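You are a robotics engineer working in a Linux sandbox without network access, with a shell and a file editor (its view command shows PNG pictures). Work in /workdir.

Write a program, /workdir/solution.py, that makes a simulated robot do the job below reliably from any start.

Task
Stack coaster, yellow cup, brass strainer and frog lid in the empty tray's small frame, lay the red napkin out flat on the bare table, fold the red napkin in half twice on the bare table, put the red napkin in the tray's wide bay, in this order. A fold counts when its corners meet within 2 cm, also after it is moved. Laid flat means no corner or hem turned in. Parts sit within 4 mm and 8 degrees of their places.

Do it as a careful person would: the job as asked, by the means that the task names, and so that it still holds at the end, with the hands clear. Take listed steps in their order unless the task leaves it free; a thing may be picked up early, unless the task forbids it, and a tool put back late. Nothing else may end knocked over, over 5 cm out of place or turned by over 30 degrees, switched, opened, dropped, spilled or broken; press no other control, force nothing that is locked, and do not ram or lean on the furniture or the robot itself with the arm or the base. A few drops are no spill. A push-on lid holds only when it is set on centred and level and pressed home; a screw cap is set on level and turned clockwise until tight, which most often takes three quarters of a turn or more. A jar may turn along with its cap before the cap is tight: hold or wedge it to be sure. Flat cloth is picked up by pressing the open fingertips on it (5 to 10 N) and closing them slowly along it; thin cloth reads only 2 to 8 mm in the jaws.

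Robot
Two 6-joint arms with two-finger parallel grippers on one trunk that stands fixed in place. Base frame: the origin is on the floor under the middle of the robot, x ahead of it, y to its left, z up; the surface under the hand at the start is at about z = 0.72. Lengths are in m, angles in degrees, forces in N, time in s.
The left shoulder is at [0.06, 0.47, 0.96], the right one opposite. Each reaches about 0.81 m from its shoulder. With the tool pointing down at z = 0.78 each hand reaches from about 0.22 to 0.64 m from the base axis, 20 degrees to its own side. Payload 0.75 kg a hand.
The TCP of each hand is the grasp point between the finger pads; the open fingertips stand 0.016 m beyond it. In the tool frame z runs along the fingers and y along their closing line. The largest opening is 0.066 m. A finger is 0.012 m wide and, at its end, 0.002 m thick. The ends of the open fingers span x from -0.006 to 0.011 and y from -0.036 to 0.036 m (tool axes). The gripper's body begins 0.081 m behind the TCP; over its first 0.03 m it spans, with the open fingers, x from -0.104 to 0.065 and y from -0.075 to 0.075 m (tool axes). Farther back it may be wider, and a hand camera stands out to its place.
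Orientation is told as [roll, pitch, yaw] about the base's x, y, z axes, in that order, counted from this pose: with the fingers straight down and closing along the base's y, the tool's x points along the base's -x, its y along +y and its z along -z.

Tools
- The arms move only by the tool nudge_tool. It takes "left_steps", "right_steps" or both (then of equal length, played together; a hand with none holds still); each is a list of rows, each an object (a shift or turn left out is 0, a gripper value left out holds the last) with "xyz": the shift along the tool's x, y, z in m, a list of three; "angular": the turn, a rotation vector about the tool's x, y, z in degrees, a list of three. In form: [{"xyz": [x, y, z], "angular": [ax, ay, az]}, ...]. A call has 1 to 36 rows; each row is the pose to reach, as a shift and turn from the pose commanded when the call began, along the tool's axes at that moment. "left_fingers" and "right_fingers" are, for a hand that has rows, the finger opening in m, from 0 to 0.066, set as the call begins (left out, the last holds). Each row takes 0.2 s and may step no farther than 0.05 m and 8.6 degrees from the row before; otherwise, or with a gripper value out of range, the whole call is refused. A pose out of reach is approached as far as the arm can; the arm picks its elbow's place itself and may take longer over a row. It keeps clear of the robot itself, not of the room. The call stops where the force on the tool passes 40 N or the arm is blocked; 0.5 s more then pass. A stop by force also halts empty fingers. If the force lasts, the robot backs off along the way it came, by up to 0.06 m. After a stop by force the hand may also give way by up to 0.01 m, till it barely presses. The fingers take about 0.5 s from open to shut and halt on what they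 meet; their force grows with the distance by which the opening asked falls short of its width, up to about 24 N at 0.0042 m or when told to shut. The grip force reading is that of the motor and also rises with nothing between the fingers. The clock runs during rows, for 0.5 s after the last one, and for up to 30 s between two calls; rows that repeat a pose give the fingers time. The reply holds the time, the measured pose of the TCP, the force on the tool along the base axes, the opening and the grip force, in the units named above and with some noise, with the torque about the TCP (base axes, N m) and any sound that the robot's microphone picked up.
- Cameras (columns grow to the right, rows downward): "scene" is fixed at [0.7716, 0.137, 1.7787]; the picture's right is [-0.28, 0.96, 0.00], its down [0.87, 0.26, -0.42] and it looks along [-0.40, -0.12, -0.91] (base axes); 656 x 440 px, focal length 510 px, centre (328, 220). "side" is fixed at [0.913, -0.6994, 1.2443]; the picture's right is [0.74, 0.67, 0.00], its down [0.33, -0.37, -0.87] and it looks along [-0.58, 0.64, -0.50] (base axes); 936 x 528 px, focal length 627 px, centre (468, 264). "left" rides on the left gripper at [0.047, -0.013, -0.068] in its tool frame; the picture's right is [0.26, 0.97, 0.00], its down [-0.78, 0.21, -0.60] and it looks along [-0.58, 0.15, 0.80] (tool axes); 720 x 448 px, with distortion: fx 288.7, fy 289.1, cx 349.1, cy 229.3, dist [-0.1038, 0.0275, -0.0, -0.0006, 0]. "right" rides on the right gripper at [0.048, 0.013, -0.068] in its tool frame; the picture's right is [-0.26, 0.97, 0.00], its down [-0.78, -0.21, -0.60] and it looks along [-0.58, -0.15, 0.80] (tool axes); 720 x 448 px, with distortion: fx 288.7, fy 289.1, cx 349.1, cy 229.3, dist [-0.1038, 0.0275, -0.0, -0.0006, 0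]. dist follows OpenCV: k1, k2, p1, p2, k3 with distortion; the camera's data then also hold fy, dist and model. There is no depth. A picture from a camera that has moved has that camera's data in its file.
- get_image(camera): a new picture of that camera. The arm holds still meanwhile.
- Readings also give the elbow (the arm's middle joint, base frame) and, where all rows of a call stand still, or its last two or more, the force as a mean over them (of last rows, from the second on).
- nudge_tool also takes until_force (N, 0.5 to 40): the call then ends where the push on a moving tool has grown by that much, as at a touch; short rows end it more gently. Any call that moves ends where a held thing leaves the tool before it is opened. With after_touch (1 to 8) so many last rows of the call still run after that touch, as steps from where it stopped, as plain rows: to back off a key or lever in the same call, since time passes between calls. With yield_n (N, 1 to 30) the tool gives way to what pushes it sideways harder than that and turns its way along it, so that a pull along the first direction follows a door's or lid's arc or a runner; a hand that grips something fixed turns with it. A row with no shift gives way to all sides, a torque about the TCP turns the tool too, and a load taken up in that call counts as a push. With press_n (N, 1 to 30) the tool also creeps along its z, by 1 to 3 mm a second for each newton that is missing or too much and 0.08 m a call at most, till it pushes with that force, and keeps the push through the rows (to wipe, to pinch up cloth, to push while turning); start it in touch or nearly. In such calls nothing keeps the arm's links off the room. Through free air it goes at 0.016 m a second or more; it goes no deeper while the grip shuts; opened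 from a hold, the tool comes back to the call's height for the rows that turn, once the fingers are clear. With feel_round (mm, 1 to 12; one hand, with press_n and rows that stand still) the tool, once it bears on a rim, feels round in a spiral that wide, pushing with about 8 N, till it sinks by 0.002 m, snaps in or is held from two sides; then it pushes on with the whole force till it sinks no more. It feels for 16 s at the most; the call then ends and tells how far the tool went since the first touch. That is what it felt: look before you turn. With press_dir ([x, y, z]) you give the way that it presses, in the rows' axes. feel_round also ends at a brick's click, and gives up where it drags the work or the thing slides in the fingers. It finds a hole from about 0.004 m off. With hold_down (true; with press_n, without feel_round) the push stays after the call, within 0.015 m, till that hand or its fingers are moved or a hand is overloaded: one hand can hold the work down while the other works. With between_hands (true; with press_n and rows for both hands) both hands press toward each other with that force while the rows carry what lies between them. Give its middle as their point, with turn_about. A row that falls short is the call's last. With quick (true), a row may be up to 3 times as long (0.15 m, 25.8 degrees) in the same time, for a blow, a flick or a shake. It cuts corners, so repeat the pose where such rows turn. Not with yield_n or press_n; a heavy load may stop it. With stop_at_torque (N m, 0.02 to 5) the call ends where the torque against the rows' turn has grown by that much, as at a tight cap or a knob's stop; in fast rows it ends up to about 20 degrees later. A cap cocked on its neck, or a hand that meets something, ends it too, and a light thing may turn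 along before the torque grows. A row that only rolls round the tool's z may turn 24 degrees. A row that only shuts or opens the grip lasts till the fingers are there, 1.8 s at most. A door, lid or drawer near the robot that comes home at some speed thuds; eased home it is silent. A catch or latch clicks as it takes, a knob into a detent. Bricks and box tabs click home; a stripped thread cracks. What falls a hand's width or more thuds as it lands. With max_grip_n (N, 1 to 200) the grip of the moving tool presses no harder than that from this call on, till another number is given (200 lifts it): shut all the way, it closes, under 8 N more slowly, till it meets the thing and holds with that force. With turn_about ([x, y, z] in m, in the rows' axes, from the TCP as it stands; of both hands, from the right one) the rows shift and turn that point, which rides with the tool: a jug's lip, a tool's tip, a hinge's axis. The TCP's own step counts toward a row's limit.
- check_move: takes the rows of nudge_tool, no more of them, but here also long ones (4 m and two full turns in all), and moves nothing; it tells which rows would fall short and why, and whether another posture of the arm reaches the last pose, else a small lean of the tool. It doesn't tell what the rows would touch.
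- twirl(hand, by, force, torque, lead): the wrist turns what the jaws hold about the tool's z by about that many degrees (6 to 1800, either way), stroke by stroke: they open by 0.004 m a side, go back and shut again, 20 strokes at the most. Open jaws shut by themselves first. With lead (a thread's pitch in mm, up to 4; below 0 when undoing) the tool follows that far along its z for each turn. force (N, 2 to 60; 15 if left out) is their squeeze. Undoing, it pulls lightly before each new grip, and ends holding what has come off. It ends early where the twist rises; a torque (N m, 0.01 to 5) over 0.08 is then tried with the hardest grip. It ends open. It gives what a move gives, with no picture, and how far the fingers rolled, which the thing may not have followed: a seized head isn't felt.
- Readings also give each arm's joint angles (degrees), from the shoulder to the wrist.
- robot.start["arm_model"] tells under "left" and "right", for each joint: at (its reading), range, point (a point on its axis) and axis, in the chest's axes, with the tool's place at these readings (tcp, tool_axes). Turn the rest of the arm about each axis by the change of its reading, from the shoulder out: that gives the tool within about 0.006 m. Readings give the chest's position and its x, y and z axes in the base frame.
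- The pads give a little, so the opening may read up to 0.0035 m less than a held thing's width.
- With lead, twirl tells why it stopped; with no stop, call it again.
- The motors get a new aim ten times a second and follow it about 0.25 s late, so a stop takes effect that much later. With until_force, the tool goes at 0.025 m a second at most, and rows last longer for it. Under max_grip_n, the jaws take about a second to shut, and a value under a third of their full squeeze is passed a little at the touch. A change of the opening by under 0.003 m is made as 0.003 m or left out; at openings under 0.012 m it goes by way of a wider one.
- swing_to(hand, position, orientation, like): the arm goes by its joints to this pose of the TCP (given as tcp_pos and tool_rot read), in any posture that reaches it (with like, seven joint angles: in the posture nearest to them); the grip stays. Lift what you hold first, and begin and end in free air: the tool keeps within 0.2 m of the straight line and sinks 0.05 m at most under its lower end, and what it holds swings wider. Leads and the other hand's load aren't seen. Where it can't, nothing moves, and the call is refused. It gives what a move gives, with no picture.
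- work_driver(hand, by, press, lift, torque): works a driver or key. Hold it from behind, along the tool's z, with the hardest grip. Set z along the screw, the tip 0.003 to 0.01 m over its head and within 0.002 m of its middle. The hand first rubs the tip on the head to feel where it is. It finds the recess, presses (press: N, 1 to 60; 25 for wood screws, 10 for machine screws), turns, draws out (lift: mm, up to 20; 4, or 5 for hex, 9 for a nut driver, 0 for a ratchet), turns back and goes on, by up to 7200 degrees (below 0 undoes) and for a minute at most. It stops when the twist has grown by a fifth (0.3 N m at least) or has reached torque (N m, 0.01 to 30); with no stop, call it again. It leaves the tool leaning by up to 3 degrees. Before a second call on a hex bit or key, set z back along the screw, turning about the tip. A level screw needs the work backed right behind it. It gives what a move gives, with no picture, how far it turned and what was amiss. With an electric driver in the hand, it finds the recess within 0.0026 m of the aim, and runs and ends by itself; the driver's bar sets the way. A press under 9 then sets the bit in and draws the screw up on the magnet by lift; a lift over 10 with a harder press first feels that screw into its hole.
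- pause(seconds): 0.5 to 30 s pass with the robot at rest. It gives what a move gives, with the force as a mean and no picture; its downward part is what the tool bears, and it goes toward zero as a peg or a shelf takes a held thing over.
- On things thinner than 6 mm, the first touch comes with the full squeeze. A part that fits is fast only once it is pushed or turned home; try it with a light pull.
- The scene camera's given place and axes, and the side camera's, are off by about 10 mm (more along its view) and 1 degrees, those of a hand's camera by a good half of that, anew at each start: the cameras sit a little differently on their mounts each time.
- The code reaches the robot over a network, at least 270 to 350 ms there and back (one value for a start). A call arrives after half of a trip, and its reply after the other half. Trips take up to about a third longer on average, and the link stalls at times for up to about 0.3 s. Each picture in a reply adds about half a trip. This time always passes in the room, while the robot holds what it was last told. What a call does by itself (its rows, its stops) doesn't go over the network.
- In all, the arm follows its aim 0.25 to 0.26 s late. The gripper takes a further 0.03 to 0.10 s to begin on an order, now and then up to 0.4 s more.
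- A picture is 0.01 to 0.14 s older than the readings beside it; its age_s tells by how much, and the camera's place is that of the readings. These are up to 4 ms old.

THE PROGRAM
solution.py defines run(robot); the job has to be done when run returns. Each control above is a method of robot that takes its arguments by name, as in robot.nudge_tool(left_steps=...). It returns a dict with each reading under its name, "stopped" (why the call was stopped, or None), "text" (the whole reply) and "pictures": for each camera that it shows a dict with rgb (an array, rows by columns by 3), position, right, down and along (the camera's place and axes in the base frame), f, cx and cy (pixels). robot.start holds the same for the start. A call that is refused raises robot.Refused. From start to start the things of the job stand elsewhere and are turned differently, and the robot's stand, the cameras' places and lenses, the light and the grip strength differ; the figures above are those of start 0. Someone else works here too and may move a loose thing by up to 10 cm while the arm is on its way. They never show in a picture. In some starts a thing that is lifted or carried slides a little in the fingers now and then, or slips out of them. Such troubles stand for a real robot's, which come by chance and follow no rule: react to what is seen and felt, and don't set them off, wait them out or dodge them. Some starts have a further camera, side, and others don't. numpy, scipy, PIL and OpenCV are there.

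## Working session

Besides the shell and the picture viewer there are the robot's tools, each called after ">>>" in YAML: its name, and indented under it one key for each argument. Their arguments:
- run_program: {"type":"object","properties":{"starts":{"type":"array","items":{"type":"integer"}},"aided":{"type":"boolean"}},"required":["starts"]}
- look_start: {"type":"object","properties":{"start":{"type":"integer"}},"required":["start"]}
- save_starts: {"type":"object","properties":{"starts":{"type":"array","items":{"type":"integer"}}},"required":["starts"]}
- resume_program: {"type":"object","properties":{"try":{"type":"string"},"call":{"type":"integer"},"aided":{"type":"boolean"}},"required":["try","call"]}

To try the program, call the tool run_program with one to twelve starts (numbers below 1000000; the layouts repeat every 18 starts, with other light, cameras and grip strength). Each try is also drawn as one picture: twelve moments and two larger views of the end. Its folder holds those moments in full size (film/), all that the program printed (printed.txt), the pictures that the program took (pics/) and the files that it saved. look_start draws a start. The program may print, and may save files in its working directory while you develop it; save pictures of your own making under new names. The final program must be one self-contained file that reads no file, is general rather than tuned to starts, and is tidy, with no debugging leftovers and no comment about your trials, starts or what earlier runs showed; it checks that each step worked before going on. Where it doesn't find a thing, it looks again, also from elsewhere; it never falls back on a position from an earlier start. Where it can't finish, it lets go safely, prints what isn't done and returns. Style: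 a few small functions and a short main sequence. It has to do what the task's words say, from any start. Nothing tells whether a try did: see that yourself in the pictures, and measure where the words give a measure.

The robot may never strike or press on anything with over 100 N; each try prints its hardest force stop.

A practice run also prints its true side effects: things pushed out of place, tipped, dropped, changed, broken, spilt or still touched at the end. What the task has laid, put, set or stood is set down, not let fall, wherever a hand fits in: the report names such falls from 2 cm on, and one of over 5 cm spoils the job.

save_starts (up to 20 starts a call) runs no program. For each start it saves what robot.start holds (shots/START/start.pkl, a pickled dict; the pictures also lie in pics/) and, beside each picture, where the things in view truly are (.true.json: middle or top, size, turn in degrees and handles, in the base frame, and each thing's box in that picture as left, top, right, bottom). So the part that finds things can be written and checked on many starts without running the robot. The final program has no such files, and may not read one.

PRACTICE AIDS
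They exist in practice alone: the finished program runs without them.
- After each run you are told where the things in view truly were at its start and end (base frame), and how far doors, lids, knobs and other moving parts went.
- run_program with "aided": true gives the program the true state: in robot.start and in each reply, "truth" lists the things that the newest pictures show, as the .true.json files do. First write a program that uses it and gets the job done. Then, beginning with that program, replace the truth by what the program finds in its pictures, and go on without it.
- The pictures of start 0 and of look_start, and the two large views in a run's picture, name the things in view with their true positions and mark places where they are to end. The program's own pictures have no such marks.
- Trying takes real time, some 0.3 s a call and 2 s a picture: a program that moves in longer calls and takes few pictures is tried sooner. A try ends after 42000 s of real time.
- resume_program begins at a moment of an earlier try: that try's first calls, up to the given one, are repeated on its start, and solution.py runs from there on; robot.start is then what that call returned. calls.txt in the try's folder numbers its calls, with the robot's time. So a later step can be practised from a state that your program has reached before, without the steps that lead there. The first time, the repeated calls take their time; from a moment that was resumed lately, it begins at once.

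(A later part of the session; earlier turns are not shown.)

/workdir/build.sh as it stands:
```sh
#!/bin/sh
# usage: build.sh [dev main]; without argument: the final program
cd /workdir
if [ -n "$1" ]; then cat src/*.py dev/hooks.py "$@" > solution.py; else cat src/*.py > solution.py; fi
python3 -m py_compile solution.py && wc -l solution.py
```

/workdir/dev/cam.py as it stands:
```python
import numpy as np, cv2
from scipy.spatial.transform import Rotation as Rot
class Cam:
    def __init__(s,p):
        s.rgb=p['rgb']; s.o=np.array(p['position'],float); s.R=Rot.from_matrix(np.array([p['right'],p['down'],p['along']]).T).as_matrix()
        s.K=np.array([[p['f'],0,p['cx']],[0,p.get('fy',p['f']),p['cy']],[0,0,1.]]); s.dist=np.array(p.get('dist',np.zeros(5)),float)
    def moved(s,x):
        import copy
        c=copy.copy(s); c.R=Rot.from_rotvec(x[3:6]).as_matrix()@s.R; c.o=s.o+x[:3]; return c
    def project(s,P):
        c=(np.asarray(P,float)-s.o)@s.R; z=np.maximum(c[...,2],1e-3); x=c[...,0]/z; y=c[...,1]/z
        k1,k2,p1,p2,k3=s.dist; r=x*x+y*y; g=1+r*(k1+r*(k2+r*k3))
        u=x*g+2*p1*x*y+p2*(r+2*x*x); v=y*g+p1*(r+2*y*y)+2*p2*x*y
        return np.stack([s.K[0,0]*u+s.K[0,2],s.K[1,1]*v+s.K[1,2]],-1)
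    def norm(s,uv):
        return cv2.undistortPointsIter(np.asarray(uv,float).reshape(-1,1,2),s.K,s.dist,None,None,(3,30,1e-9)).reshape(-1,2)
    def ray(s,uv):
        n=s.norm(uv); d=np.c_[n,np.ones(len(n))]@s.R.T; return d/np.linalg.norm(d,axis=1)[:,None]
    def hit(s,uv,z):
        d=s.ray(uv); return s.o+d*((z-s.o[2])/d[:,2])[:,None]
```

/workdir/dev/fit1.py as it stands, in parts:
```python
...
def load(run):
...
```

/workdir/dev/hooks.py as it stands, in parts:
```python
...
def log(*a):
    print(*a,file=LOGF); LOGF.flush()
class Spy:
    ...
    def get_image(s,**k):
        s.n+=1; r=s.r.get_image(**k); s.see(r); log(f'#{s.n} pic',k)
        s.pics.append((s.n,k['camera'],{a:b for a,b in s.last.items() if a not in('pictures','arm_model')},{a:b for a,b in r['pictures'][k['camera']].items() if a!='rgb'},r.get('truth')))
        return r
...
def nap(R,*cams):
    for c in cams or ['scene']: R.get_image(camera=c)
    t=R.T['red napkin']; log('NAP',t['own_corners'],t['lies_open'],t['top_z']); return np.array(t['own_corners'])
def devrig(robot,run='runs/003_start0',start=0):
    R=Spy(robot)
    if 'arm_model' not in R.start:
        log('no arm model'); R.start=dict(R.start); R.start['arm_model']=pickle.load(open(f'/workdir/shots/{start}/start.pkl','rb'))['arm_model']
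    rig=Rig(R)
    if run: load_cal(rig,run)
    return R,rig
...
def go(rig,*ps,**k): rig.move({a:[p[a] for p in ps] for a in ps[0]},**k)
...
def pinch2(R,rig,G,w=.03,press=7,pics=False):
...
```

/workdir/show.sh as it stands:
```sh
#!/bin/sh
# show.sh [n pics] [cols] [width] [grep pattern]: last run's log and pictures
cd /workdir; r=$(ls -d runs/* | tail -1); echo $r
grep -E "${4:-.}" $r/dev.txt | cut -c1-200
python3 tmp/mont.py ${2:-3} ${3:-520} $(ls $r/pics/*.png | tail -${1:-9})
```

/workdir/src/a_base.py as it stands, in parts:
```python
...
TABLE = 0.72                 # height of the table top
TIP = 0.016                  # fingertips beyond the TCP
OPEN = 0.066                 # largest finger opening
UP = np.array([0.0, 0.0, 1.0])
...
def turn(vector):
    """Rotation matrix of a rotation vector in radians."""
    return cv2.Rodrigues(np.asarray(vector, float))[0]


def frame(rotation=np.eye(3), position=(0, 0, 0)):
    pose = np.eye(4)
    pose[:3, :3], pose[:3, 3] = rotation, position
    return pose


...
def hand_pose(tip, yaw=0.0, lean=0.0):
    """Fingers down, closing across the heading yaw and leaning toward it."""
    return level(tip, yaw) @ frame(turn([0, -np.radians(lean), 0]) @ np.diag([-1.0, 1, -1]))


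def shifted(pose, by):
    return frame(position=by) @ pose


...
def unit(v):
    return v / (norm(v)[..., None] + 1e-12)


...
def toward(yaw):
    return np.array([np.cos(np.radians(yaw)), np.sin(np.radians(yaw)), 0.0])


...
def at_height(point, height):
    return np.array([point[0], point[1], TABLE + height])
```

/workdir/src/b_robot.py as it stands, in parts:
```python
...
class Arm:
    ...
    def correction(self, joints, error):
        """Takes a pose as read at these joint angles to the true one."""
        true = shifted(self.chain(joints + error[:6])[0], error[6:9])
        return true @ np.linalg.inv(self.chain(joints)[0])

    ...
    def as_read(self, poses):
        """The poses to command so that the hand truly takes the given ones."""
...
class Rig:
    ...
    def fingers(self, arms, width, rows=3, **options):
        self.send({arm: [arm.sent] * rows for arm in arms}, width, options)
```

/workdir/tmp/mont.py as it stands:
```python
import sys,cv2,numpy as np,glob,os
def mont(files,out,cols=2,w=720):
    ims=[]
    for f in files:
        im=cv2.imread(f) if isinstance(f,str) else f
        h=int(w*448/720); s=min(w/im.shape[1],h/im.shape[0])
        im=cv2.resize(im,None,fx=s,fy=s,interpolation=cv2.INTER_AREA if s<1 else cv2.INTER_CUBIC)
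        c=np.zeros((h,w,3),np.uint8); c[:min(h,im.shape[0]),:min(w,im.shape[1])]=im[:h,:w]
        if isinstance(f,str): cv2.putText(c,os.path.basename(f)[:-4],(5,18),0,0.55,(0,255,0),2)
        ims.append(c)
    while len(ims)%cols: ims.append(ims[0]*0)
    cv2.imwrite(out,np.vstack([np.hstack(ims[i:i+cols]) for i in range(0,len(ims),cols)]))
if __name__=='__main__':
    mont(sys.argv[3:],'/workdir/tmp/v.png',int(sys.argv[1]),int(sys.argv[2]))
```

View /workdir/tmp/v.png

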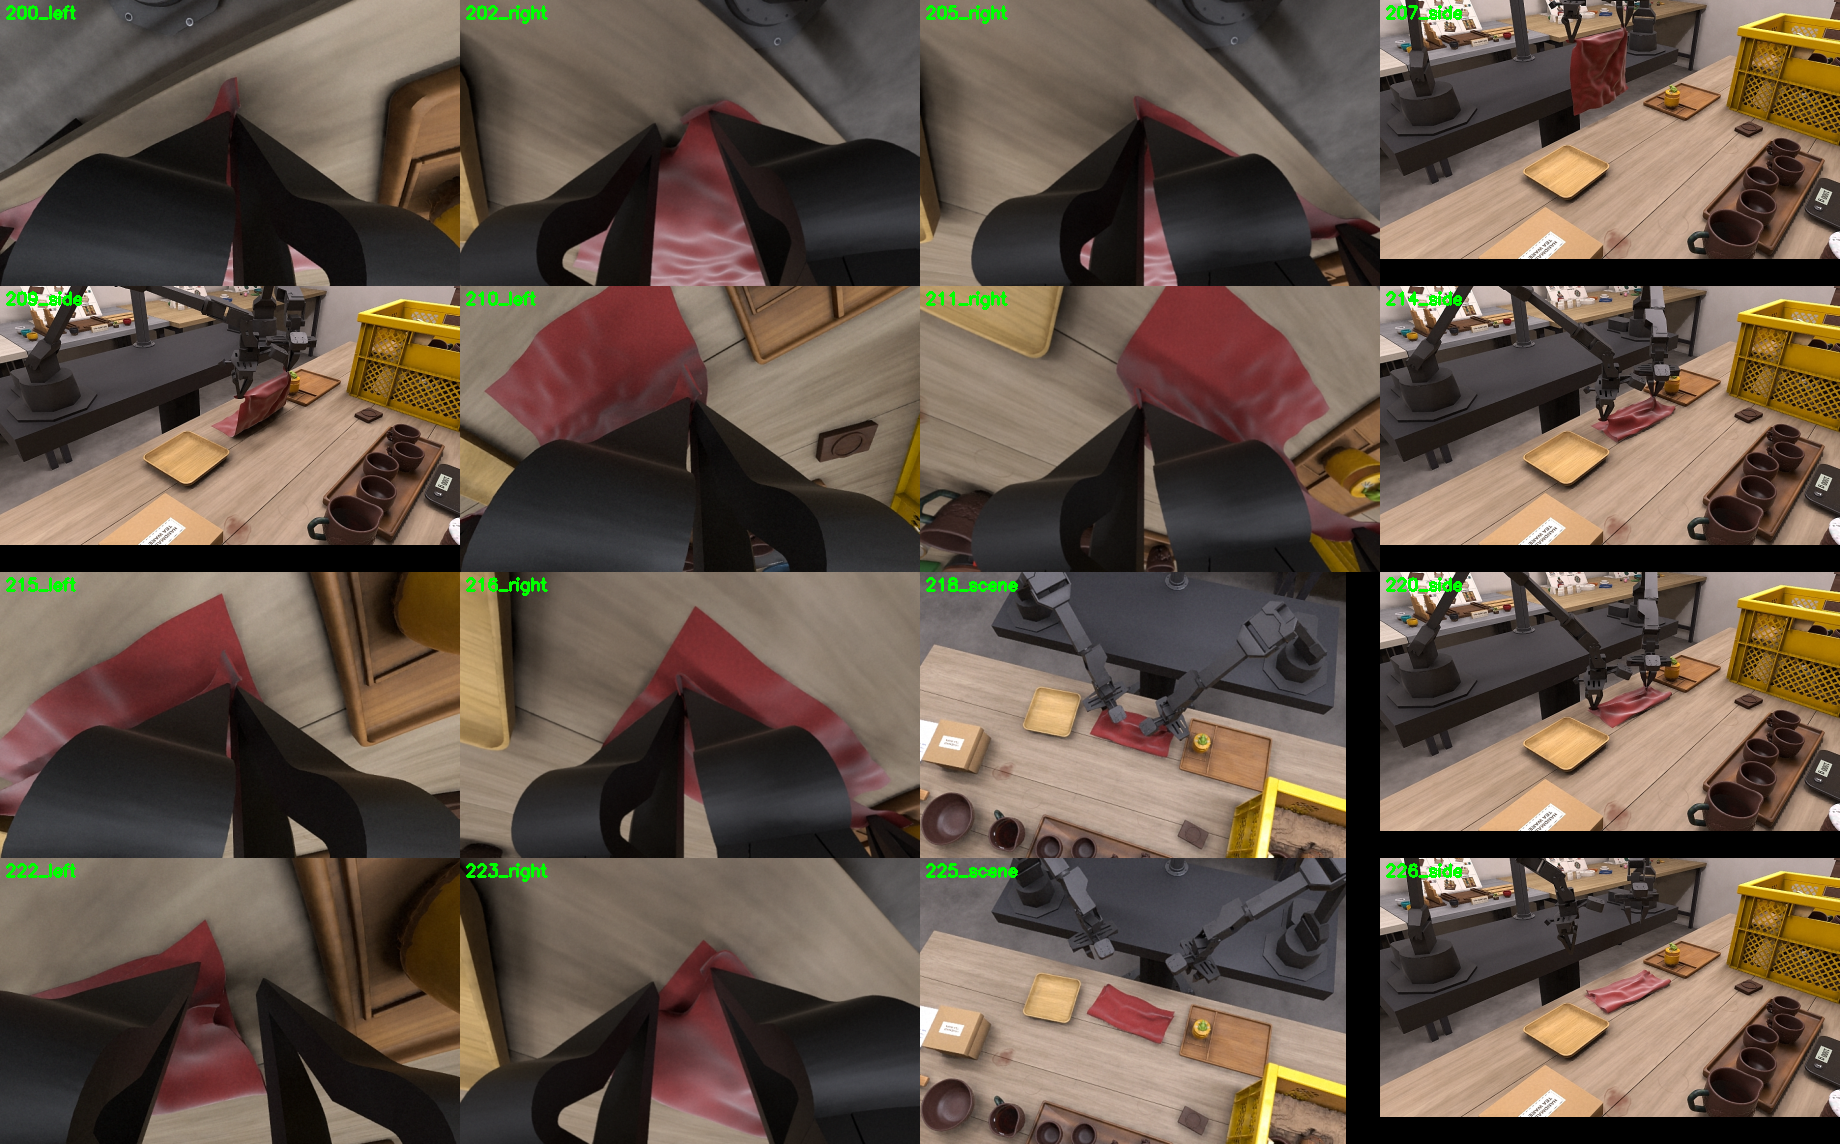

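```bash
cd /workdir
tail -4 runs/018_start0/calls.txt; python3 - <<'E'
import pickle
from PIL import Image
s=pickle.load(open('shots/0/start.pkl','rb'))
for k,v in s['arm_model']['left'].items(): print(k,v)
a=[('runs/017_start0/pics/202_side.png',(430,130,660,360)),('runs/017_start0/pics/217_side.png',(380,130,710,360)),('runs/015_start0/pics/206_scene.png',(230,150,420,290)),('runs/018_start0/pics/226_side.png',(320,0,600,180))]
m=Image.new('RGB',(1800,1300))
for (f,b),p in zip(a,[(0,0),(720,0),(0,700),(820,700)]):
    i=Image.open(f).crop(b); k=min(3.2 if 'side' in f else 4.2,10); i=i.resize((int(i.width*k),int(i.height*k)),Image.LANCZOS).point(lambda v:255*(v/255)**.6); m.paste(i,p)
m.resize((1530,1105)).save('tmp/v.png')
E
```

```text
183 285.6 s get_image
184 288.0 s nudge_tool
185 288.4 s get_image
186 288.9 s get_image
at [44.61, 23.66, 0.0, 78.32, 0.06, 78.89, 44.29]
range [[-175.0, 175.0], [-104.0, 70.0], [0.0, 0.0], [2.0, 178.0], [-175.0, 175.0], [-105.0, 126.0], [-175.0, 175.0]]
point [[0.06, 0.47, -0.0481], [0.06, 0.47, 0.0], [0.06, 0.47, 0.0], [0.1845, 0.3471, 0.2509], [0.3238, 0.2097, 0.2094], [0.3934, 0.141, 0.1886], [0.3922, 0.1421, 0.0839]]
axis [[0.0, 0.0, -1.0], [0.7023, 0.7119, 0.0], [0.0, 0.0, 0.0], [0.7023, 0.7119, 0.0], [-0.6964, 0.687, 0.2076], [0.7021, 0.712, -0.001], [0.0115, -0.01, 0.9999]]
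slides [False, False, False, False, False, False, False]
tcp [0.3912, 0.143, -0.0111]
tool_axes [[-0.9999, 0.0045, 0.0108], [0.0046, 0.9999, 0.0099], [-0.0107, 0.01, -0.9999]]
```

View /workdir/tmp/v.png

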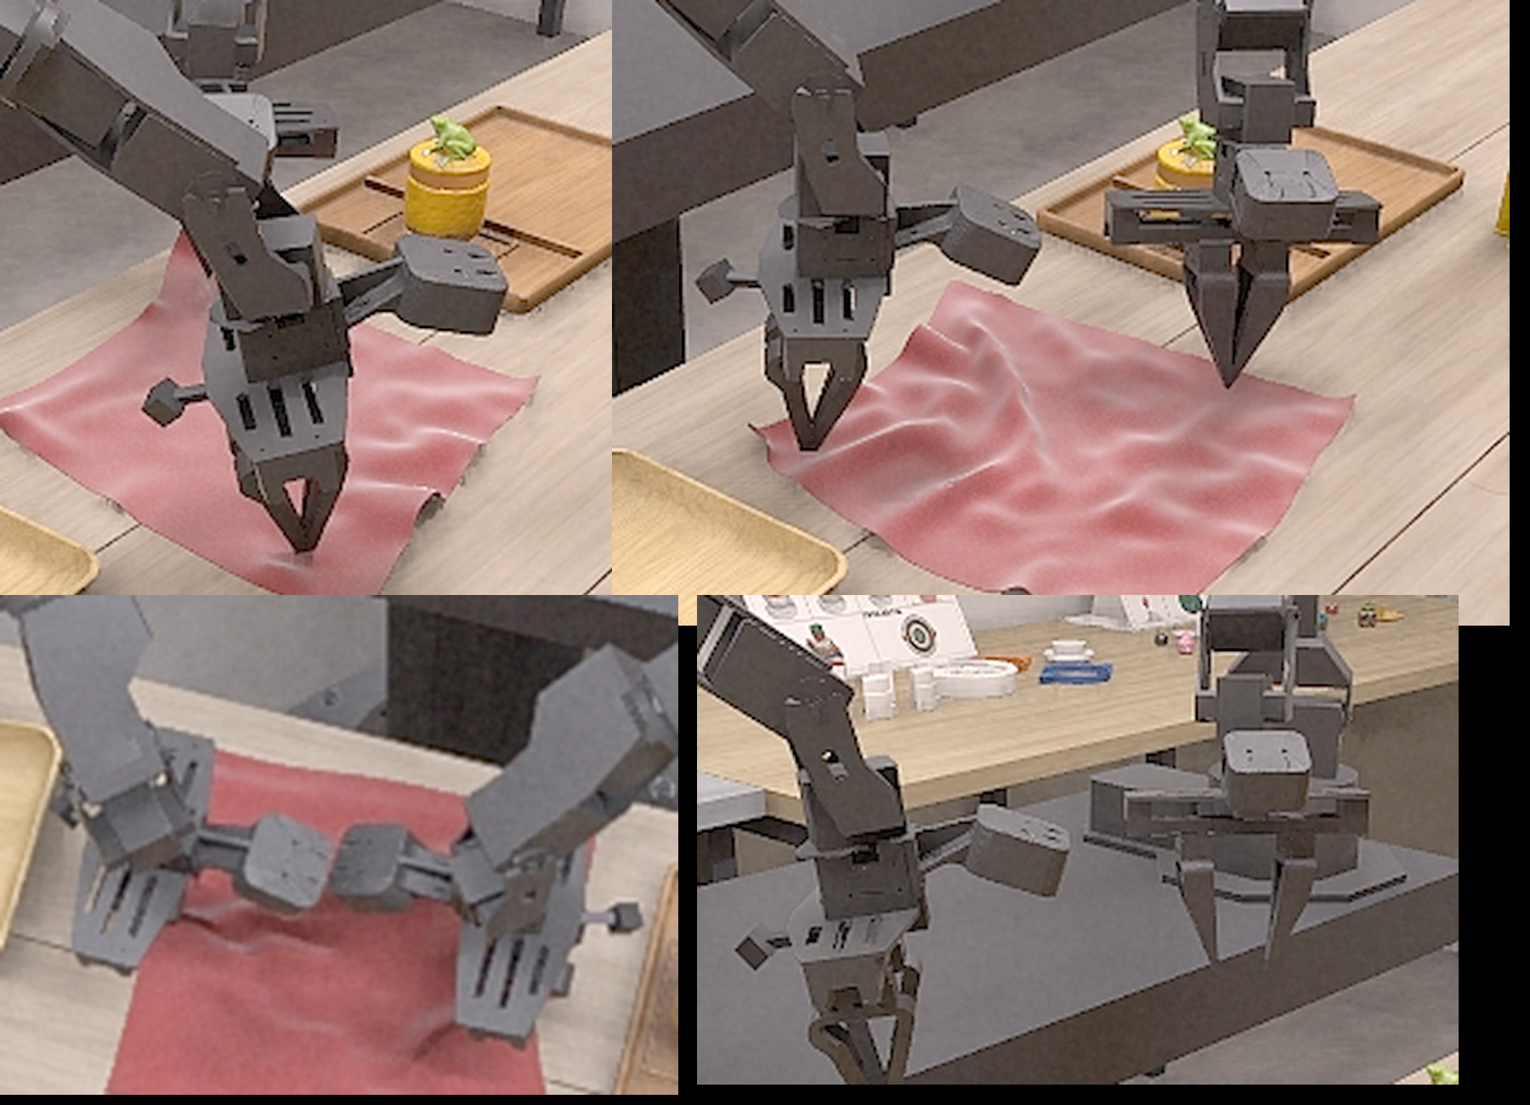

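```bash
cd /workdir && cat dev/fit0.py dev/fit1.py dev/fit2.py dev/col.py
```

```text
import sys,pickle,time; sys.path.insert(0,'/workdir/dev'); sys.path.insert(0,'/workdir/tmp')
from kin import *; from cam import *
from scipy.ndimage import map_coordinates, gaussian_filter, gaussian_filter1d
from mont import mont
def rrect(a,b,r,z,n=6):
    out=[]
    for k,(sx,sy) in enumerate([(1,1),(-1,1),(-1,-1),(1,-1)]):
        t=np.linspace(0,np.pi/2,n)+k*np.pi/2
        out.append(np.c_[sx*(a-r)+r*np.cos(t),sy*(b-r)+r*np.sin(t),np.full(n,z)])
    return np.vstack(out)
def ring(r,z,n=48):
    t=np.arange(n)*2*np.pi/n; return np.c_[r*np.cos(t),r*np.sin(t),np.full(n,z)]
def place(P,c,yaw=0): return P@rv([0,0,np.radians(yaw)]).T+c
def outline(cam,P,step=0.004):
    # hull as seen from the camera, on a horizontal plane below it
    d=P-cam.o; n=d[:,:2]/-d[:,2:]
    H=P[cv2.convexHull((n*1000).astype(np.float32),returnPoints=False,clockwise=False).ravel()]
    S=[];T=[]
    for a,b in zip(H,np.roll(H,-1,0)):
        L=np.linalg.norm(b-a); k=max(1,int(round(L/step)))
        S.append(a+(b-a)*((np.arange(k)+.5)/k)[:,None]); T.append(np.tile((b-a)/L,(k,1)))
    return np.vstack(S),np.vstack(T)
def normals(cam,S,T):
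    u=cam.project(S); t=cam.project(S+T*1e-4)-u; t/=np.linalg.norm(t,axis=1)[:,None]+1e-12
    return u,np.c_[-t[:,1],t[:,0]]
def snap(ev,u,n,reach,mask,line=False):
    k=np.arange(-reach,reach+.01,.5); q=u[:,None]+n[:,None]*k[None,:,None]
    v=map_coordinates(ev,[q[...,1],q[...,0]],order=1,mode='nearest')
    ok=map_coordinates(mask.astype(np.float32),[q[...,1],q[...,0]],order=0,cval=0)>0
    g=gaussian_filter1d(v,2,axis=1,order=2)*4 if line else -gaussian_filter1d(v,2,axis=1,order=1)*2
    g=g*ok
    i=np.argmax(g*np.exp(-.5*(k/reach)**2),1).clip(1,len(k)-2); r=np.arange(len(u))
    a,b,c=g[r,i-1],g[r,i],g[r,i+1]
    d=k[i]+.25*np.clip((a-c)/np.minimum(a-2*b+c,-1e-9),-1,1)
    return d,b*ok[:,len(k)//2]
def chroma(rgb):
    f=gaussian_filter(rgb.astype(np.float32),(.7,.7,0)); return (f[...,0]-f[...,2])/(f.sum(2)+10)
TRAY=np.vstack([rrect(.095,.14,.008,.013),rrect(.094,.139,.008,.0153),rrect(.093,.138,.008,0.)])
DISH=np.vstack([rrect(.085,.085,.018,.022),rrect(.085,.085,.018,.02),rrect(.075,.075,.018,0.)])
CUP=np.vstack([ring(.0255,.049),ring(.0275,.03),ring(.026,.018),ring(.02,.008)])
STR=np.vstack([ring(.026,.032),ring(.026,.025),ring(.018,0)])
LID=np.vstack([ring(.026,.011),ring(.026,.009)])
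MODELS={'guest tray':TRAY,'bamboo dish':DISH,'yellow guest cup':CUP,'brass strainer':STR,'frog lid':LID}
def solids(truth):
    out=[]
    for t in truth:
        if t['name'] in MODELS: out.append(place(MODELS[t['name']],[*t['centre'][:2],.72],t['yaw']+90))
    return out
def fitcam(cam,sol,mask,lines=(),x0=None,reaches=(30,20,12,8,5,3,3)):
    ev=chroma(cam.rgb); lum=np.log(gaussian_filter(cam.rgb.astype(np.float32).mean(2),.7)+5); x=np.zeros(6) if x0 is None else x0
    for reach in reaches:
        c=cam.moved(x); PP=[];U=[];N=[];W=[]
        for S,T,line in [(*outline(c,P),0) for P in sol]+([(*l,1) for l in lines]):
            z=(S-c.o)@c.R; keep=(z[:,2]>.03)&(np.abs(z[:,:2]).max(1)<1.6*z[:,2]); S=S[keep];T=T[keep]
            if not len(S): continue
            u,n=normals(c,S,T)
            d,g=snap(lum if line else ev,u,n,reach,mask,line); ok=g>(0.03 if line else 0.008)
            PP.append(S[ok]);U.append((u+n*d[:,None])[ok]);N.append(n[ok])
        PP,U,N=map(np.vstack,(PP,U,N))
        r=least_squares(lambda x:np.r_[((cam.moved(x).project(PP)-U)*N).sum(1),x[:3]/.02,x[3:]/.1],x,loss='cauchy',f_scale=max(reach/6,.6),x_scale=.01); x=r.x
    res=r.fun[:-6]
    sd=np.sqrt(np.diag(np.linalg.inv(r.jac.T@r.jac)))
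    return x,U,res,sd
def boxinit(c,truth):
    B=[(place(MODELS[t['name']],[*t['centre'][:2],.72],t['yaw']+90),np.array(t['box'])) for t in truth if t['name'] in MODELS and 'box' in t]
    h,w=c.rgb.shape[:2]
    def f(x):
        cc=c.moved(x); out=[x[:3]/.004,x[3:]/.03]
        for P,b in B:
            u=cc.project(P); ok=np.array([b[0]>0,b[1]>0,b[2]<w-1,b[3]<h-1])
            if ok.all(): out.append((np.r_[u.min(0),u.max(0)]-b)/2)
        return np.concatenate(out)
    return least_squares(f,np.zeros(6),x_scale=.01,loss='soft_l1').x
if __name__=='__main__':
    start,L=pickle.load(open(sys.argv[1]+'/log.pkl','rb'))
    cams=[(c,r,Cam(p['pictures'][c]),p['truth']) for c,r,p in L]
    masks={'scene':np.ones((440,656),bool)}
    for h in ['left','right']:
        m=np.sort([c.rgb.max(2) for n,r,c,t in cams if n==h],0)[-2]<85
        masks[h]=(cv2.dilate(m.astype(np.uint8),np.ones((9,9)))==0)
    ims=[];out=[]
    np.set_printoptions(precision=1,suppress=True,linewidth=200)
    T={t['name']:t for t in start['truth']}
    X=[float(a) for a in sys.argv[2:]]
    x=None;last=None
    for n,r,c,t in cams:
        T.update({a['name']:a for a in t}); sol=solids(T.values())
        y=np.arange(-.7,.5,.01); lines=[(np.c_[y*0+a,y,y*0+.72],np.tile([0,1.,0],(len(y),1))) for a in X]
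        x,U,res,sd=fitcam(c,sol,masks[n],lines,boxinit(c,t),(14,10,7,5,3,3))
        im=c.rgb[...,::-1].copy(); cc=c.moved(x)
        for P in sol:
            S=outline(cc,P)[0]
            for u in cc.project(S[(S-cc.o)@cc.R[:,2]>.05]): cv2.circle(im,tuple(np.clip(np.round(u),-99,999).astype(int)),1,(0,255,0),-1)
        ims.append(im)
        if n!='scene':
            tcp=np.array(r[n+'_tcp_pos']); dt=x[:3]+(rv(x[3:])-np.eye(3))@(tcp-c.o)
            print(n,np.array(r[n+'_joint angles'])[J],'dtcp',dt*1000,'rot',np.degrees(x[3:]),len(res),round(np.mean(abs(res)<1),2),'sd',sd[:3].max().round(4)*1000)
            out.append((n,r,c.o,c.R,x,sd,np.mean(abs(res)<1)))
        else:
            print('scene',x[:3]*1000,np.degrees(x[3:])); sc=cc
    pickle.dump((out,sc),open(sys.argv[1]+'/poses.pkl','wb'))
    mont(ims[::2],'tmp/v.png',4,400)
import sys,pickle,time; sys.path.insert(0,'/workdir/dev'); sys.path.insert(0,'/workdir/tmp')
from fit0 import *
import copy
np.set_printoptions(precision=2,suppress=True,linewidth=220)
def load(run):
    start,L=pickle.load(open(run+'/log.pkl','rb'))
    T={t['name']:t for t in start['truth']}; V=[]
    masks={'scene':np.ones((440,656),bool)}
    for h in ['left','right']:
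        m=np.sort([p['pictures'][c]['rgb'].max(2) for c,r,p in L if c==h],0)[-2]<85
        masks[h]=(cv2.dilate(m.astype(np.uint8),np.ones((9,9)))==0)
    for n,r,p in L:
        T.update({a['name']:a for a in p['truth']}); c=Cam(p['pictures'][n])
        v=dict(n=n,r=r,c=c,T=dict(T),t=p['truth'],mask=masks[n],ev=chroma(c.rgb),lum=np.log(gaussian_filter(c.rgb.astype(np.float32).mean(2),.7)+5))
        if n!='scene':
            k=Kin(start,n); q=np.array(r[n+'_joint angles'])[J]; tcp,R,P,A=k.fk(q,True)
            pts=np.vstack([(P[1]+P[2])/2,(P[2]+P[4])/2,(P[4]+tcp)/2]); ms=[.8,.6,.9]; first=[1,3,5]
            tau=np.array([sum(np.cross(pts[m]-P[j],[0,0,-9.8*ms[m]])@A[j] for m in range(3) if first[m]>=j) for j in range(6)])
            v.update(q=q,P=P,A=A,tcp=tcp,R=R,tau=tau)
        V.append(v)
    return start,V
def armcam(v,p):
    # p: 6 offsets, 6 mount, 6 compliance, 6 base
    d=p[:6]+p[12:18]*v['tau']; R=np.eye(3); t=np.zeros(3)
    for i in range(6):
        Ri=rv(v['A'][i]*d[i]); t=t+R@(v['P'][i]-Ri@v['P'][i]); R=R@Ri
    Rb=rv(p[21:24]); t=Rb@(t-v['P'][1])+v['P'][1]+p[18:21]; R=Rb@R
    c=copy.copy(v['c']); Rt=R@v['R']
    c.o=R@c.o+t+Rt@p[6:9]; c.R=rv(Rt@p[9:12])@R@c.R
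    return c,R@v['tcp']+t,R
def measure(v,c,reach,lines):
    PP=[];U=[];N=[];K=[]
    y=np.arange(-.7,.5,.01)
    for i,(S,T,line) in enumerate([(*outline(c,P),-1) for P in solids(v['T'].values())]+[(np.c_[y*0+a,y,y*0+.72],np.tile([0,1.,0],(len(y),1)),j) for j,a in enumerate(lines)]):
        z=(S-c.o)@c.R; keep=(z[:,2]>.03)&(np.abs(z[:,:2]).max(1)<1.6*z[:,2])&((z[:,2]<.6)|(v['n']=='scene')); S=S[keep];T=T[keep]
        if not len(S): continue
        u,n=normals(c,S,T)
        d,g=snap(v['lum'] if line>=0 else v['ev'],u,n,reach,v['mask'],line>=0); ok=g>(0.03 if line>=0 else 0.008)
        PP.append(S[ok]);U.append((u+n*d[:,None])[ok]);N.append(n[ok]);K.append(np.full(ok.sum(),line))
    return np.vstack(PP),np.vstack(U),np.vstack(N),np.concatenate(K)
if __name__=='__main__':
  for run in sys.argv[1:]:
    start,V=load(run)
    for h in ['left','right']:
        W=[v for v in V if v['n']==h]
        for v in W: v['x']=boxinit(v['c'],v['t'])
        sig=np.r_[[.05]*6,[.004]*3,[.01]*3,[.005]*6,[.01]*3,[.01]*3]
        p=least_squares(lambda p:np.concatenate([np.r_[(armcam(v,p)[0].o-v['c'].moved(v['x']).o)/.005,Rot.from_matrix(armcam(v,p)[0].R@v['c'].moved(v['x']).R.T).as_rotvec()/.02] for v in W]+[p/sig]),np.zeros(24),x_scale=sig,loss='cauchy').x
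        lines=np.array([.4455,.6585]); 
        for reach in (12,8,5,4,3):
            M=[measure(v,armcam(v,p)[0],reach,lines) for v in W]
            def f(a):
                return np.concatenate([((armcam(v,a[:24])[0].project(P+np.outer(np.r_[a[24:],0][K],[1,0,0]))-U)*N).sum(1) for v,(P,U,N,K) in zip(W,M)]+[a[:24]/sig*3])
            r=least_squares(f,np.r_[p,0,0],x_scale=np.r_[sig,.01,.01],loss='cauchy',f_scale=max(reach/5,.8),max_nfev=8); p=r.x[:24]; lines=lines+r.x[24:]
        print(run,h,'off',np.degrees(p[:6]),'mount',p[6:9]*1000,np.degrees(p[9:12]),'\n   comp',np.degrees(p[12:18]),'base',p[18:21]*1000,np.degrees(p[21:24]),'lines',lines*1000,'med',np.median(abs(r.fun)).round(2))
        print('   per view med',np.array([np.median(abs(((armcam(v,p)[0].project(P)-U)*N).sum(1))) for v,(P,U,N,K) in zip(W,[measure(v,armcam(v,p)[0],8,lines) for v in W])]))
        print('   tcp err',np.mean([armcam(v,p)[1]-v['tcp'] for v in W],0)*1000,np.std([armcam(v,p)[1]-v['tcp'] for v in W],0)*1000)
        pickle.dump((p,lines),open(f'{run}/p_{h}.pkl','wb'))
import sys,pickle,time; sys.path.insert(0,'/workdir/dev'); sys.path.insert(0,'/workdir/tmp')
from fit1 import *
# shape params (mm)
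SH=dict(t1a=95,t1z=13,t2a=94,t2z=15.3,t3a=93,tr=8,d1a=85,d1z=21,d3a=75,dr=18,c1=25.5,c1z=49,c2=27.5,c2z=32,c3=26,c3z=18,s1=26,s1z=32,s2z=25,s3=18,l1=26,l1z=11,l2z=9,k1a=40,k1b=27,k1z=14,line1=448.5,line2=647)
KEYS=list(SH)
def models(s):
    s={k:v/1000 for k,v in zip(KEYS,s)}
    return {'guest tray':np.vstack([rrect(s['t1a'],s['t1a']+.045,s['tr'],s['t1z']),rrect(s['t2a'],s['t2a']+.045,s['tr'],s['t2z']),rrect(s['t3a'],s['t3a']+.045,s['tr'],0)]),
     'bamboo dish':np.vstack([rrect(s['d1a'],s['d1a'],s['dr'],s['d1z']),rrect(s['d3a'],s['d3a'],s['dr'],0)]),
     'yellow guest cup':np.vstack([ring(s['c1'],s['c1z'],32),ring(s['c2'],s['c2z'],32),ring(s['c3'],s['c3z'],32),ring(.02,.009,32)]),
     'brass strainer':np.vstack([ring(s['s1'],s['s1z'],32),ring(s['s1'],s['s2z'],32),ring(s['s3'],0,32)]),
     'frog lid':np.vstack([ring(s['l1'],s['l1z'],32),ring(s['l1'],s['l2z'],32)]),
     'wooden coaster':np.vstack([rrect(s['k1a'],s['k1b'],.001,s['k1z'],2),rrect(s['k1a'],s['k1b'],.001,0,2)])}
def world(s,T):
    M=models(s); out=[(n,place(M[n],[*T[n]['centre'][:2],.72],T[n]['yaw']+90)) for n in M if n in T]
    y=np.array([-.7,.5])
    return out+[('line',np.c_[y*0+a/1000,y,y*0+.72]) for a in s[-2:]]
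def outl(cam,P,step=0.004):
    d=P-cam.o; n=d[:,:2]/-d[:,2:]
    H=cv2.convexHull((n*1000).astype(np.float32),returnPoints=False,clockwise=False).ravel()
    i,j=H,np.roll(H,-1)
    if len(P)==2: i,j=i[:1],j[:1]; step=.01
    k=np.maximum(1,np.round(np.linalg.norm(P[i]-P[j],axis=1)/step)).astype(int)
    t=np.concatenate([(np.arange(a)+.5)/a for a in k]); return np.repeat(i,k),np.repeat(j,k),t[:,None]
def meas2(v,c,reach,s):
    out=[];base=0
    for name,P in world(s,v['T']):
        i,j,t=outl(c,P); S=P[i]*(1-t)+P[j]*t; T=P[j]-P[i]; T/=np.linalg.norm(T,axis=1)[:,None]
        z=(S-c.o)@c.R; keep=(z[:,2]>.03)&(np.abs(z[:,:2]).max(1)<1.6*z[:,2])&(z[:,2]<.55)
        if keep.any():
            i,j,t,S,T=[a[keep] for a in (i,j,t,S,T)]
            u,n=normals(c,S,T); line=name=='line'
            d,g=snap(v['lum'] if line else -v['lum']/6 if 'coaster' in name else v['ev'],u,n,reach,v['mask'],line); ok=g>(0.03 if line else 0.008)
            out.append([a[ok] for a in (i+base,j+base,t,u+n*d[:,None],n)])
        base+=len(P)
    return [np.concatenate(a) for a in zip(*out)]
def armcam2(v,p,mode):
    c,tcp,R=armcam(v,p)
    if mode:
        q=p.copy(); q[[3,4,5,15,16,17]]=0; t2=armcam(v,q)[1]; c.o=c.o+t2-tcp; tcp=t2
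    return c,tcp,R
def resid(v,m,p,W,mode):
    i,j,t,U,N=m; return ((armcam2(v,p,mode)[0].project(W[i]*(1-t)+W[j]*t)-U)*N).sum(1)
if __name__=='__main__':
    G=[]
    for run in ['runs/003_start0','runs/003_start8','runs/003_start4']:
        start,V=load(run)
        for h in ['left','right']: G.append(dict(run=run,h=h,V=[v for v in V if v['n']==h],p=pickle.load(open(f'{run}/p_{h}.pkl','rb'))[0]))
    s=np.array([SH[k] for k in KEYS],float); s0=s.copy()
    sig=np.r_[[.05]*6,[.004]*3,[.01]*3,[.005]*6,[.01]*3,[.01]*3]
    def Ws(g,s):
        cache={}
        for v in g['V']:
            key=str([v['T'][n]['centre'] for n in ['frog lid','yellow guest cup','brass strainer','wooden coaster','guest tray','bamboo dish']])
            if key not in cache: cache[key]=np.vstack([P for n,P in world(s,v['T'])])
            yield cache[key]
    def fitp(g,sig,mode):
        W=list(Ws(g,s))
        r=least_squares(lambda p:np.concatenate([resid(v,m,p*(sig>1e-5),w,mode) for v,m,w in zip(g['V'],g['M'],W)]+[p/sig*3]),g['p']*(sig>1e-5),x_scale=sig,loss='cauchy',f_scale=.8,max_nfev=25); return r
    for it in range(8):
        for g in G:
            g['M']=[meas2(v,armcam(v,g['p'])[0],6 if it<2 else 4,s) for v in g['V']]; g['p']=fitp(g,sig,0).x
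        r=least_squares(lambda s:np.concatenate([resid(v,m,g['p'],w,0) for g in G for v,m,w in zip(g['V'],g['M'],Ws(g,s))]+[(s-s0)/2]),s,loss='cauchy',f_scale=.8,max_nfev=6); s=r.x
        print(it,np.median(abs(r.fun)).round(3),len(r.fun))
    print({k:round(float(a),1) for k,a in zip(KEYS,s)})
    for g in G:
        print(g['run'],g['h'],len(np.concatenate([m[0] for m in g['M']])))
        pickle.dump((g['p'],s),open(f"{g['run']}/p2_{g['h']}.pkl",'wb'))
        for name,mode,drop in [('full',0,[]),('nocomp nobaserot',0,[*range(12,18),21,22,23]),('+nobase',0,range(12,24)),('pivot full',1,[]),('pivot nocomp',1,[*range(12,18),21,22,23]),('pivot nobase',1,range(12,24)),('pivot wrist only',1,[0,1,2,*range(12,18),21,22,23])]:
            sg=sig.copy(); sg[list(drop)]=1e-6; r=fitp(g,sg,mode); p=r.x
            print('  %-17s %5.0f'%(name,r.cost),np.degrees(p[:6]).round(1),(p[6:9]*1000).round(1),np.degrees(p[9:12]).round(1),(p[18:21]*1000).round(1))
    pickle.dump(s,open('tmp/shape.pkl','wb'))
import sys,pickle,json; sys.path.insert(0,'/workdir/dev')
from cam import *
np.set_printoptions(precision=2,suppress=True,linewidth=220)
def feat(rgb):
    f=cv2.GaussianBlur(rgb.astype(np.float32),(0,0),.8)+8
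    l=np.log(f); return np.dstack([l[...,0]-l[...,1],l[...,1]-l[...,2],np.log(f.mean(2))])
rows=[]
for i in range(18):
    s=pickle.load(open(f'shots/{i}/start.pkl','rb')); c=Cam(s['pictures']['scene'])
    X,Y=np.meshgrid(np.arange(.15,.9,.002),np.arange(.7,-.7,-.002)[::-1][::-1],indexing='ij')
    u=c.project(np.dstack([X,Y,X*0+.73])).astype(np.float32)[::-1]
    top=cv2.remap(c.rgb,u[...,0],u[...,1],cv2.INTER_LINEAR)
    F=feat(top); Xs,Ys=X[::-1],Y[::-1]
    m=(Xs>.38)&(Xs<.65)&(abs(Ys)<.3)&(top.max(2)>0); w=np.median(F[m],0); print(i,w,np.median(top[m],0))
    G=F-w
    if i in (1,7,8,10): rows.append(np.hstack([top[100:,100:620,::-1]]+[cv2.cvtColor(np.clip(128+G[100:,100:620,k]*g,0,255).astype(np.uint8),cv2.COLOR_GRAY2BGR) for k,g in ((0,250),(1,200))]))
cv2.imwrite('tmp/v.png',np.vstack(rows))
```

```bash
cd /workdir && cat > src/c_vision.py <<'E'


# ---------------------------------------------------------------- pictures

class Stand:
    """The scene camera's mount: its shift and turn from the given place."""

    SPREAD = np.array([.015] * 3 + [.025] * 3)
    side = "scene"

    def __init__(self):
        self.error = np.zeros(6)


class View:
    """One picture, and the way between its pixels and the base frame."""

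    def __init__(self, picture, mount):
        self.rgb, self.mount = np.asarray(picture["rgb"]), mount
        axes = np.array([picture["right"], picture["down"], picture["along"]]).T
        self.given = frame(Rotation.from_matrix(axes).as_matrix(), picture["position"])
        self.lens = np.array([[picture["f"], 0, picture["cx"]],
                              [0, picture.get("fy", picture["f"]), picture["cy"]], [0, 0, 1.0]])
        self.warp = np.array(picture.get("dist", np.zeros(5)), float)
        if isinstance(mount, Arm):
            self.joints, self.read, self.width = mount.joints, mount.read, mount.width
        self.pose = self.place(mount.error)

    def place(self, error):
        """The camera's pose, given the errors of what it is mounted on."""
        carrier, seat = np.eye(4), self.given
        if isinstance(self.mount, Arm):
            carrier = self.mount.correction(self.joints, error) @ self.read
            seat = np.linalg.inv(self.read) @ self.given
        return carrier @ frame(turn(error[-3:]) @ seat[:3, :3], seat[:3, 3] + error[-6:-3])

    def project(self, points, pose=None):
        """Pixels of points; those far outside the field of view stay far outside."""
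        pose = self.pose if pose is None else pose
        seen = (np.asarray(points) - pose[:3, 3]) @ pose[:3, :3]
        depth = np.maximum(seen[..., 2], 1e-3)
        x, y = seen[..., 0] / depth, seen[..., 1] / depth
        k1, k2, p1, p2, k3 = self.warp
        r = np.minimum(x * x + y * y, 4)
        gain = 1 + r * (k1 + r * (k2 + r * k3))
        u = x * gain + 2 * p1 * x * y + p2 * (r + 2 * x * x)
        v = y * gain + 2 * p2 * x * y + p1 * (r + 2 * y * y)
        return np.stack([u, v], -1) * self.lens[[0, 1], [0, 1]] + self.lens[:2, 2]

    def rays(self, pixels):
        pixels = np.asarray(pixels, float).reshape(-1, 1, 2)
        flat = cv2.undistortPointsIter(pixels, self.lens, self.warp, None, None, (3, 30, 1e-9))[:, 0]
        return unit(np.c_[flat, np.ones(len(flat))] @ self.pose[:3, :3].T)

    def ground(self, pixels, height=0.0):
        """Where the pixels' rays meet a level plane this high over the table."""
        rays, eye = self.rays(pixels), self.pose[:3, 3]
        return eye + rays * ((TABLE + height - eye[2]) / np.minimum(rays[:, 2], -1e-3))[:, None]

    def sample(self, image, points):
        """The image's values at a grid of points; zero outside it."""
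        pixels = np.clip(self.project(points), -9, 9999).astype(np.float32)
        return cv2.remap(image, pixels[..., 0], pixels[..., 1], cv2.INTER_LINEAR)


def tints(rgb, blur=0.7):
    """Per pixel: log of red over green, of green over blue and of the brightness."""
    soft = cv2.GaussianBlur(rgb.astype(np.float32), (0, 0), blur) + 8
    logs = np.log(soft)
    return np.dstack([logs[..., 0] - logs[..., 1], logs[..., 1] - logs[..., 2], np.log(soft.mean(2))])
E
cat >> dev/hooks.py <<'E'
def hview(R,arm): return View(R.get_image(camera=arm.side)['pictures'][arm.side],arm)
def redpts(v,h=.002):
    t=tints(v.rgb); m=((t[...,0]-t[...,1]>.22)&(v.rgb[...,0]>50)&(t[...,1]<.08)).astype(np.uint8); m=cv2.morphologyEx(m,cv2.MORPH_OPEN,np.ones((3,3)))
    cs=cv2.findContours(m,cv2.RETR_EXTERNAL,cv2.CHAIN_APPROX_NONE)[0]
    return v.ground(max(cs,key=cv2.contourArea)[:,0],h)
E
cat > dev/x2.py <<'E'
def run(robot):
    R,rig=devrig(robot); L,A=rig.arms
    go(rig,{L:hand_pose([.40,.16,.87],-90,25),A:hand_pose([.30,-.20,.90],45,10)},grip=OPEN)
    v=hview(R,L); P=redpts(v); c=np.array(R.T['red napkin']['own_corners'])
    k=np.argmax(P@toward(40)); far=P[k]; near=P[np.argmax(P@toward(135))]; log('ends',near,far,c)
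    for lean in (20,25,30,35):
        G={A:hand_pose(at_height(near+[.02,-.012,0],.05),90,lean),L:hand_pose(at_height(far+[-.018,-.012,0],.05),-90,lean)}
        k={}
        for a,g in G.items():
            row=np.linalg.inv(a.sent)@a.as_read([g])[0]; row=frame(position=UP*TIP)@row@frame(position=-UP*TIP)
            k[a.side+'_steps']=[{'xyz':row[:3,3].tolist(),'angular':Rotation.from_matrix(row[:3,:3]).as_rotvec(degrees=True).tolist()}]
        log(lean,robot.check_move(**k)['text'])
E
./build.sh dev/x2.py
```

```text
378 solution.py
```

>>> resume_program:
  try: "runs/018_start0"
  call: 184
  aided: true

```text
start 0: the program ran to its end; ended at 292 s after 6 calls; force stops 0; side effects: cup lotus was pushed out of place; dish frog was pushed out of place; cup carved was pushed out of place; picture: runs/019_start0/film.png
truly, at the start (base frame, m): wooden coaster middle [0.597, 0.286, 0.728], turned 164.0 degrees; yellow guest cup middle [0.587, 0.156, 0.745], turned 103.0 degrees; brass strainer middle [0.428, 0.124, 0.736], turned 94.0 degrees; frog lid middle [0.366, 0.035, 0.737], turned -45.0 degrees; red napkin middle [0.399, -0.296, 0.738], its own corners [[0.318, -0.228, 0.749], [0.323, -0.365, 0.748], [0.481, -0.365, 0.725], [0.466, -0.215, 0.73]], 31% lying open; bare table top [0.493, 0.04, 0.72], turned -90.0 degrees; tray's wide bay top [0.385, 0.364, 0.726], turned -90.0 degrees; guest tray middle [0.385, 0.32, 0.728], turned -90.0 degrees; bamboo dish middle [0.401, -0.297, 0.731], turned -86.0 degrees; spare wooden slat middle [0.692, 0.385, 0.886], turned -90.0 degrees; white-rimmed tasting cup middle [0.795, 0.153, 0.754], turned -160.0 degrees
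truly, at the end (base frame, m): wooden coaster middle [0.665, 0.268, 0.728], turned 167.0 degrees; yellow guest cup middle [0.387, 0.229, 0.751], turned 134.0 degrees; brass strainer middle [0.387, 0.229, 0.77], turned 136.0 degrees; frog lid middle [0.387, 0.228, 0.797], turned 10.0 degrees; red napkin middle [0.379, -0.013, 0.724], its own corners [[0.331, 0.133, 0.725], [0.302, -0.127, 0.739], [0.299, -0.137, 0.721], [0.347, 0.134, 0.721]], 49% lying open; bare table top [0.493, 0.04, 0.72], turned -90.0 degrees; tray's wide bay top [0.385, 0.364, 0.726], turned -90.0 degrees; guest tray middle [0.385, 0.32, 0.728], turned -90.0 degrees; bamboo dish middle [0.402, -0.296, 0.731], turned -86.0 degrees; spare wooden slat middle [0.688, 0.399, 0.885], turned -92.0 degrees; white-rimmed tasting cup middle [0.795, 0.153, 0.754], turned -160.0 degrees; white tea cup middle [0.697, 0.472, 0.872], turned 143.0 degrees
```

```bash
cd /workdir; cat $(ls -d runs/* | tail -1)/dev.txt; ./show.sh 1 1 720 'xxx'
```

```text
#1 t=290.3 rt=178 7 {'left_fingers': 0.066, 'right_fingers': 0.066} l:[0.4038, 0.1717, 0.8968][-0.9, -27.3, -86.9] F[-6.3, 3.3, -0.1] w0.0659 r:[0.2936, -0.1954, 0.9146][2.6, -11.4, 40.8] F[5.7, 6.5, -0.6] w0.0659  
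#2 pic {'camera': 'left'}
ends [0.3294 0.1303 0.722 ] [0.4557 0.1114 0.722 ] [[ 0.331  0.133  0.725]
 [ 0.302 -0.127  0.739]
 [ 0.299 -0.137  0.721]
 [ 0.347  0.134  0.721]]
20 every row is in reach
25 every row is in reach
30 every row is in reach
35 every row is in reach
runs/019_start0
```

View /workdir/tmp/v.png

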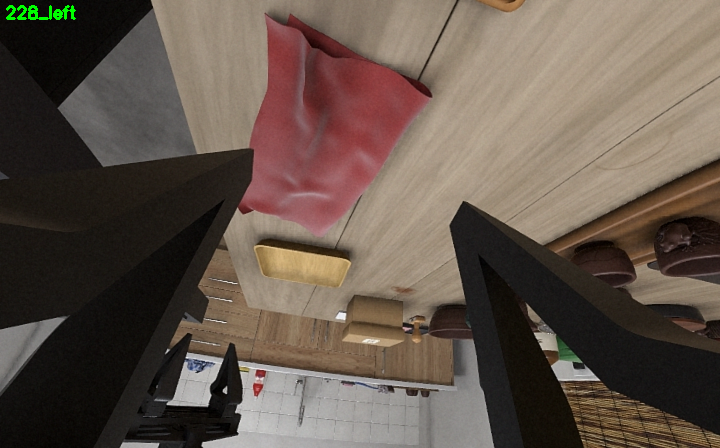

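```bash
cd /workdir && cat > dev/x2.py <<'E'
def run(robot):
    R,rig=devrig(robot); L,A=rig.arms
    near=np.array([.340,.131,0]); far=np.array([.4557,.1114,0])
    YL,YA=-98,82; LL,LA=20,35
    G={A:hand_pose(at_height(near+[.017,-.016,0],.005+.005),YA,LA),L:hand_pose(at_height(far+[-.018,-.016,0],.003),YL,LL)}
    go(rig,{A:hand_pose([.33,.03,.84],YA,LA),L:hand_pose([.44,.13,.84],YL,LL)})
    if not pinch2(R,rig,G,.030,9,True): return
    nap(R,'side')
    def P(y,z,dx=0): return {A:hand_pose([.31+dx,y,TABLE+z+.008],90,LA),L:hand_pose([.31+.088+dx,y,TABLE+z+.003],-90,LL)}
    go(rig,{a:shifted(g,UP*.04+[0,-.01,0]) for a,g in G.items()},speed=.06); nap(R,'side')
    go(rig,P(.05,.15,.02),P(.03,.30),P(.11,.30),speed=.1); nap(R,'side')
    go(rig,P(.07,.255),P(.02,.22),P(-.06,.14),speed=.08); c=nap(R,'side','left','right')
    y=(c[1,1]+c[2,1])/2-.014; dx=(c[1,0]+c[2,0])/2+.016-.31
    go(rig,P(y-.11,.115,dx),P(y-.035,.04,dx),speed=.06); c=nap(R,'side','left','right')
    y=(c[1,1]+c[2,1])/2-.014
    go(rig,P(y,.010,dx),speed=.04); c=nap(R,'side')
    rig.fingers([L,A],.025); nap(R,'left','right')
    go(rig,P(y,.06,dx),{A:hand_pose([.28,-.15,.88],60,10),L:hand_pose([.36,.10,.88],-90,0)}); c=nap(R,'left','side'); log('err',(c-c.mean(0))*1000)
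E
./build.sh dev/x2.py
```

```text
384 solution.py
```

>>> resume_program:
  try: "runs/018_start0"
  call: 184
  aided: true

```text
start 0: the program ran to its end; ended at 333 s after 33 calls; force stops 0; side effects: cup lotus was pushed out of place; dish frog was pushed out of place; cup carved was pushed out of place; picture: runs/020_start0/film.png
truly, at the start (base frame, m): wooden coaster middle [0.597, 0.286, 0.728], turned 164.0 degrees; yellow guest cup middle [0.587, 0.156, 0.745], turned 103.0 degrees; brass strainer middle [0.428, 0.124, 0.736], turned 94.0 degrees; frog lid middle [0.366, 0.035, 0.737], turned -45.0 degrees; red napkin middle [0.399, -0.296, 0.738], its own corners [[0.318, -0.228, 0.749], [0.323, -0.365, 0.748], [0.481, -0.365, 0.725], [0.466, -0.215, 0.73]], 31% lying open; bare table top [0.493, 0.04, 0.72], turned -90.0 degrees; tray's wide bay top [0.385, 0.364, 0.726], turned -90.0 degrees; guest tray middle [0.385, 0.32, 0.728], turned -90.0 degrees; bamboo dish middle [0.401, -0.297, 0.731], turned -86.0 degrees; spare wooden slat middle [0.692, 0.385, 0.886], turned -90.0 degrees; white-rimmed tasting cup middle [0.795, 0.153, 0.754], turned -160.0 degrees
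truly, at the end (base frame, m): wooden coaster middle [0.665, 0.268, 0.728], turned 167.0 degrees; yellow guest cup middle [0.387, 0.229, 0.751], turned 134.0 degrees; brass strainer middle [0.387, 0.229, 0.77], turned 136.0 degrees; frog lid middle [0.387, 0.228, 0.797], turned 10.0 degrees; red napkin middle [0.384, -0.063, 0.741], its own corners [[0.316, -0.067, 0.727], [0.315, -0.007, 0.721], [0.438, 0.036, 0.733], [0.431, -0.065, 0.723]], 22% lying open; bare table top [0.493, 0.04, 0.72], turned -90.0 degrees; tray's wide bay top [0.385, 0.364, 0.726], turned -90.0 degrees; bamboo dish middle [0.402, -0.296, 0.731], turned -86.0 degrees; guest tray middle [0.385, 0.32, 0.728], turned -90.0 degrees
```

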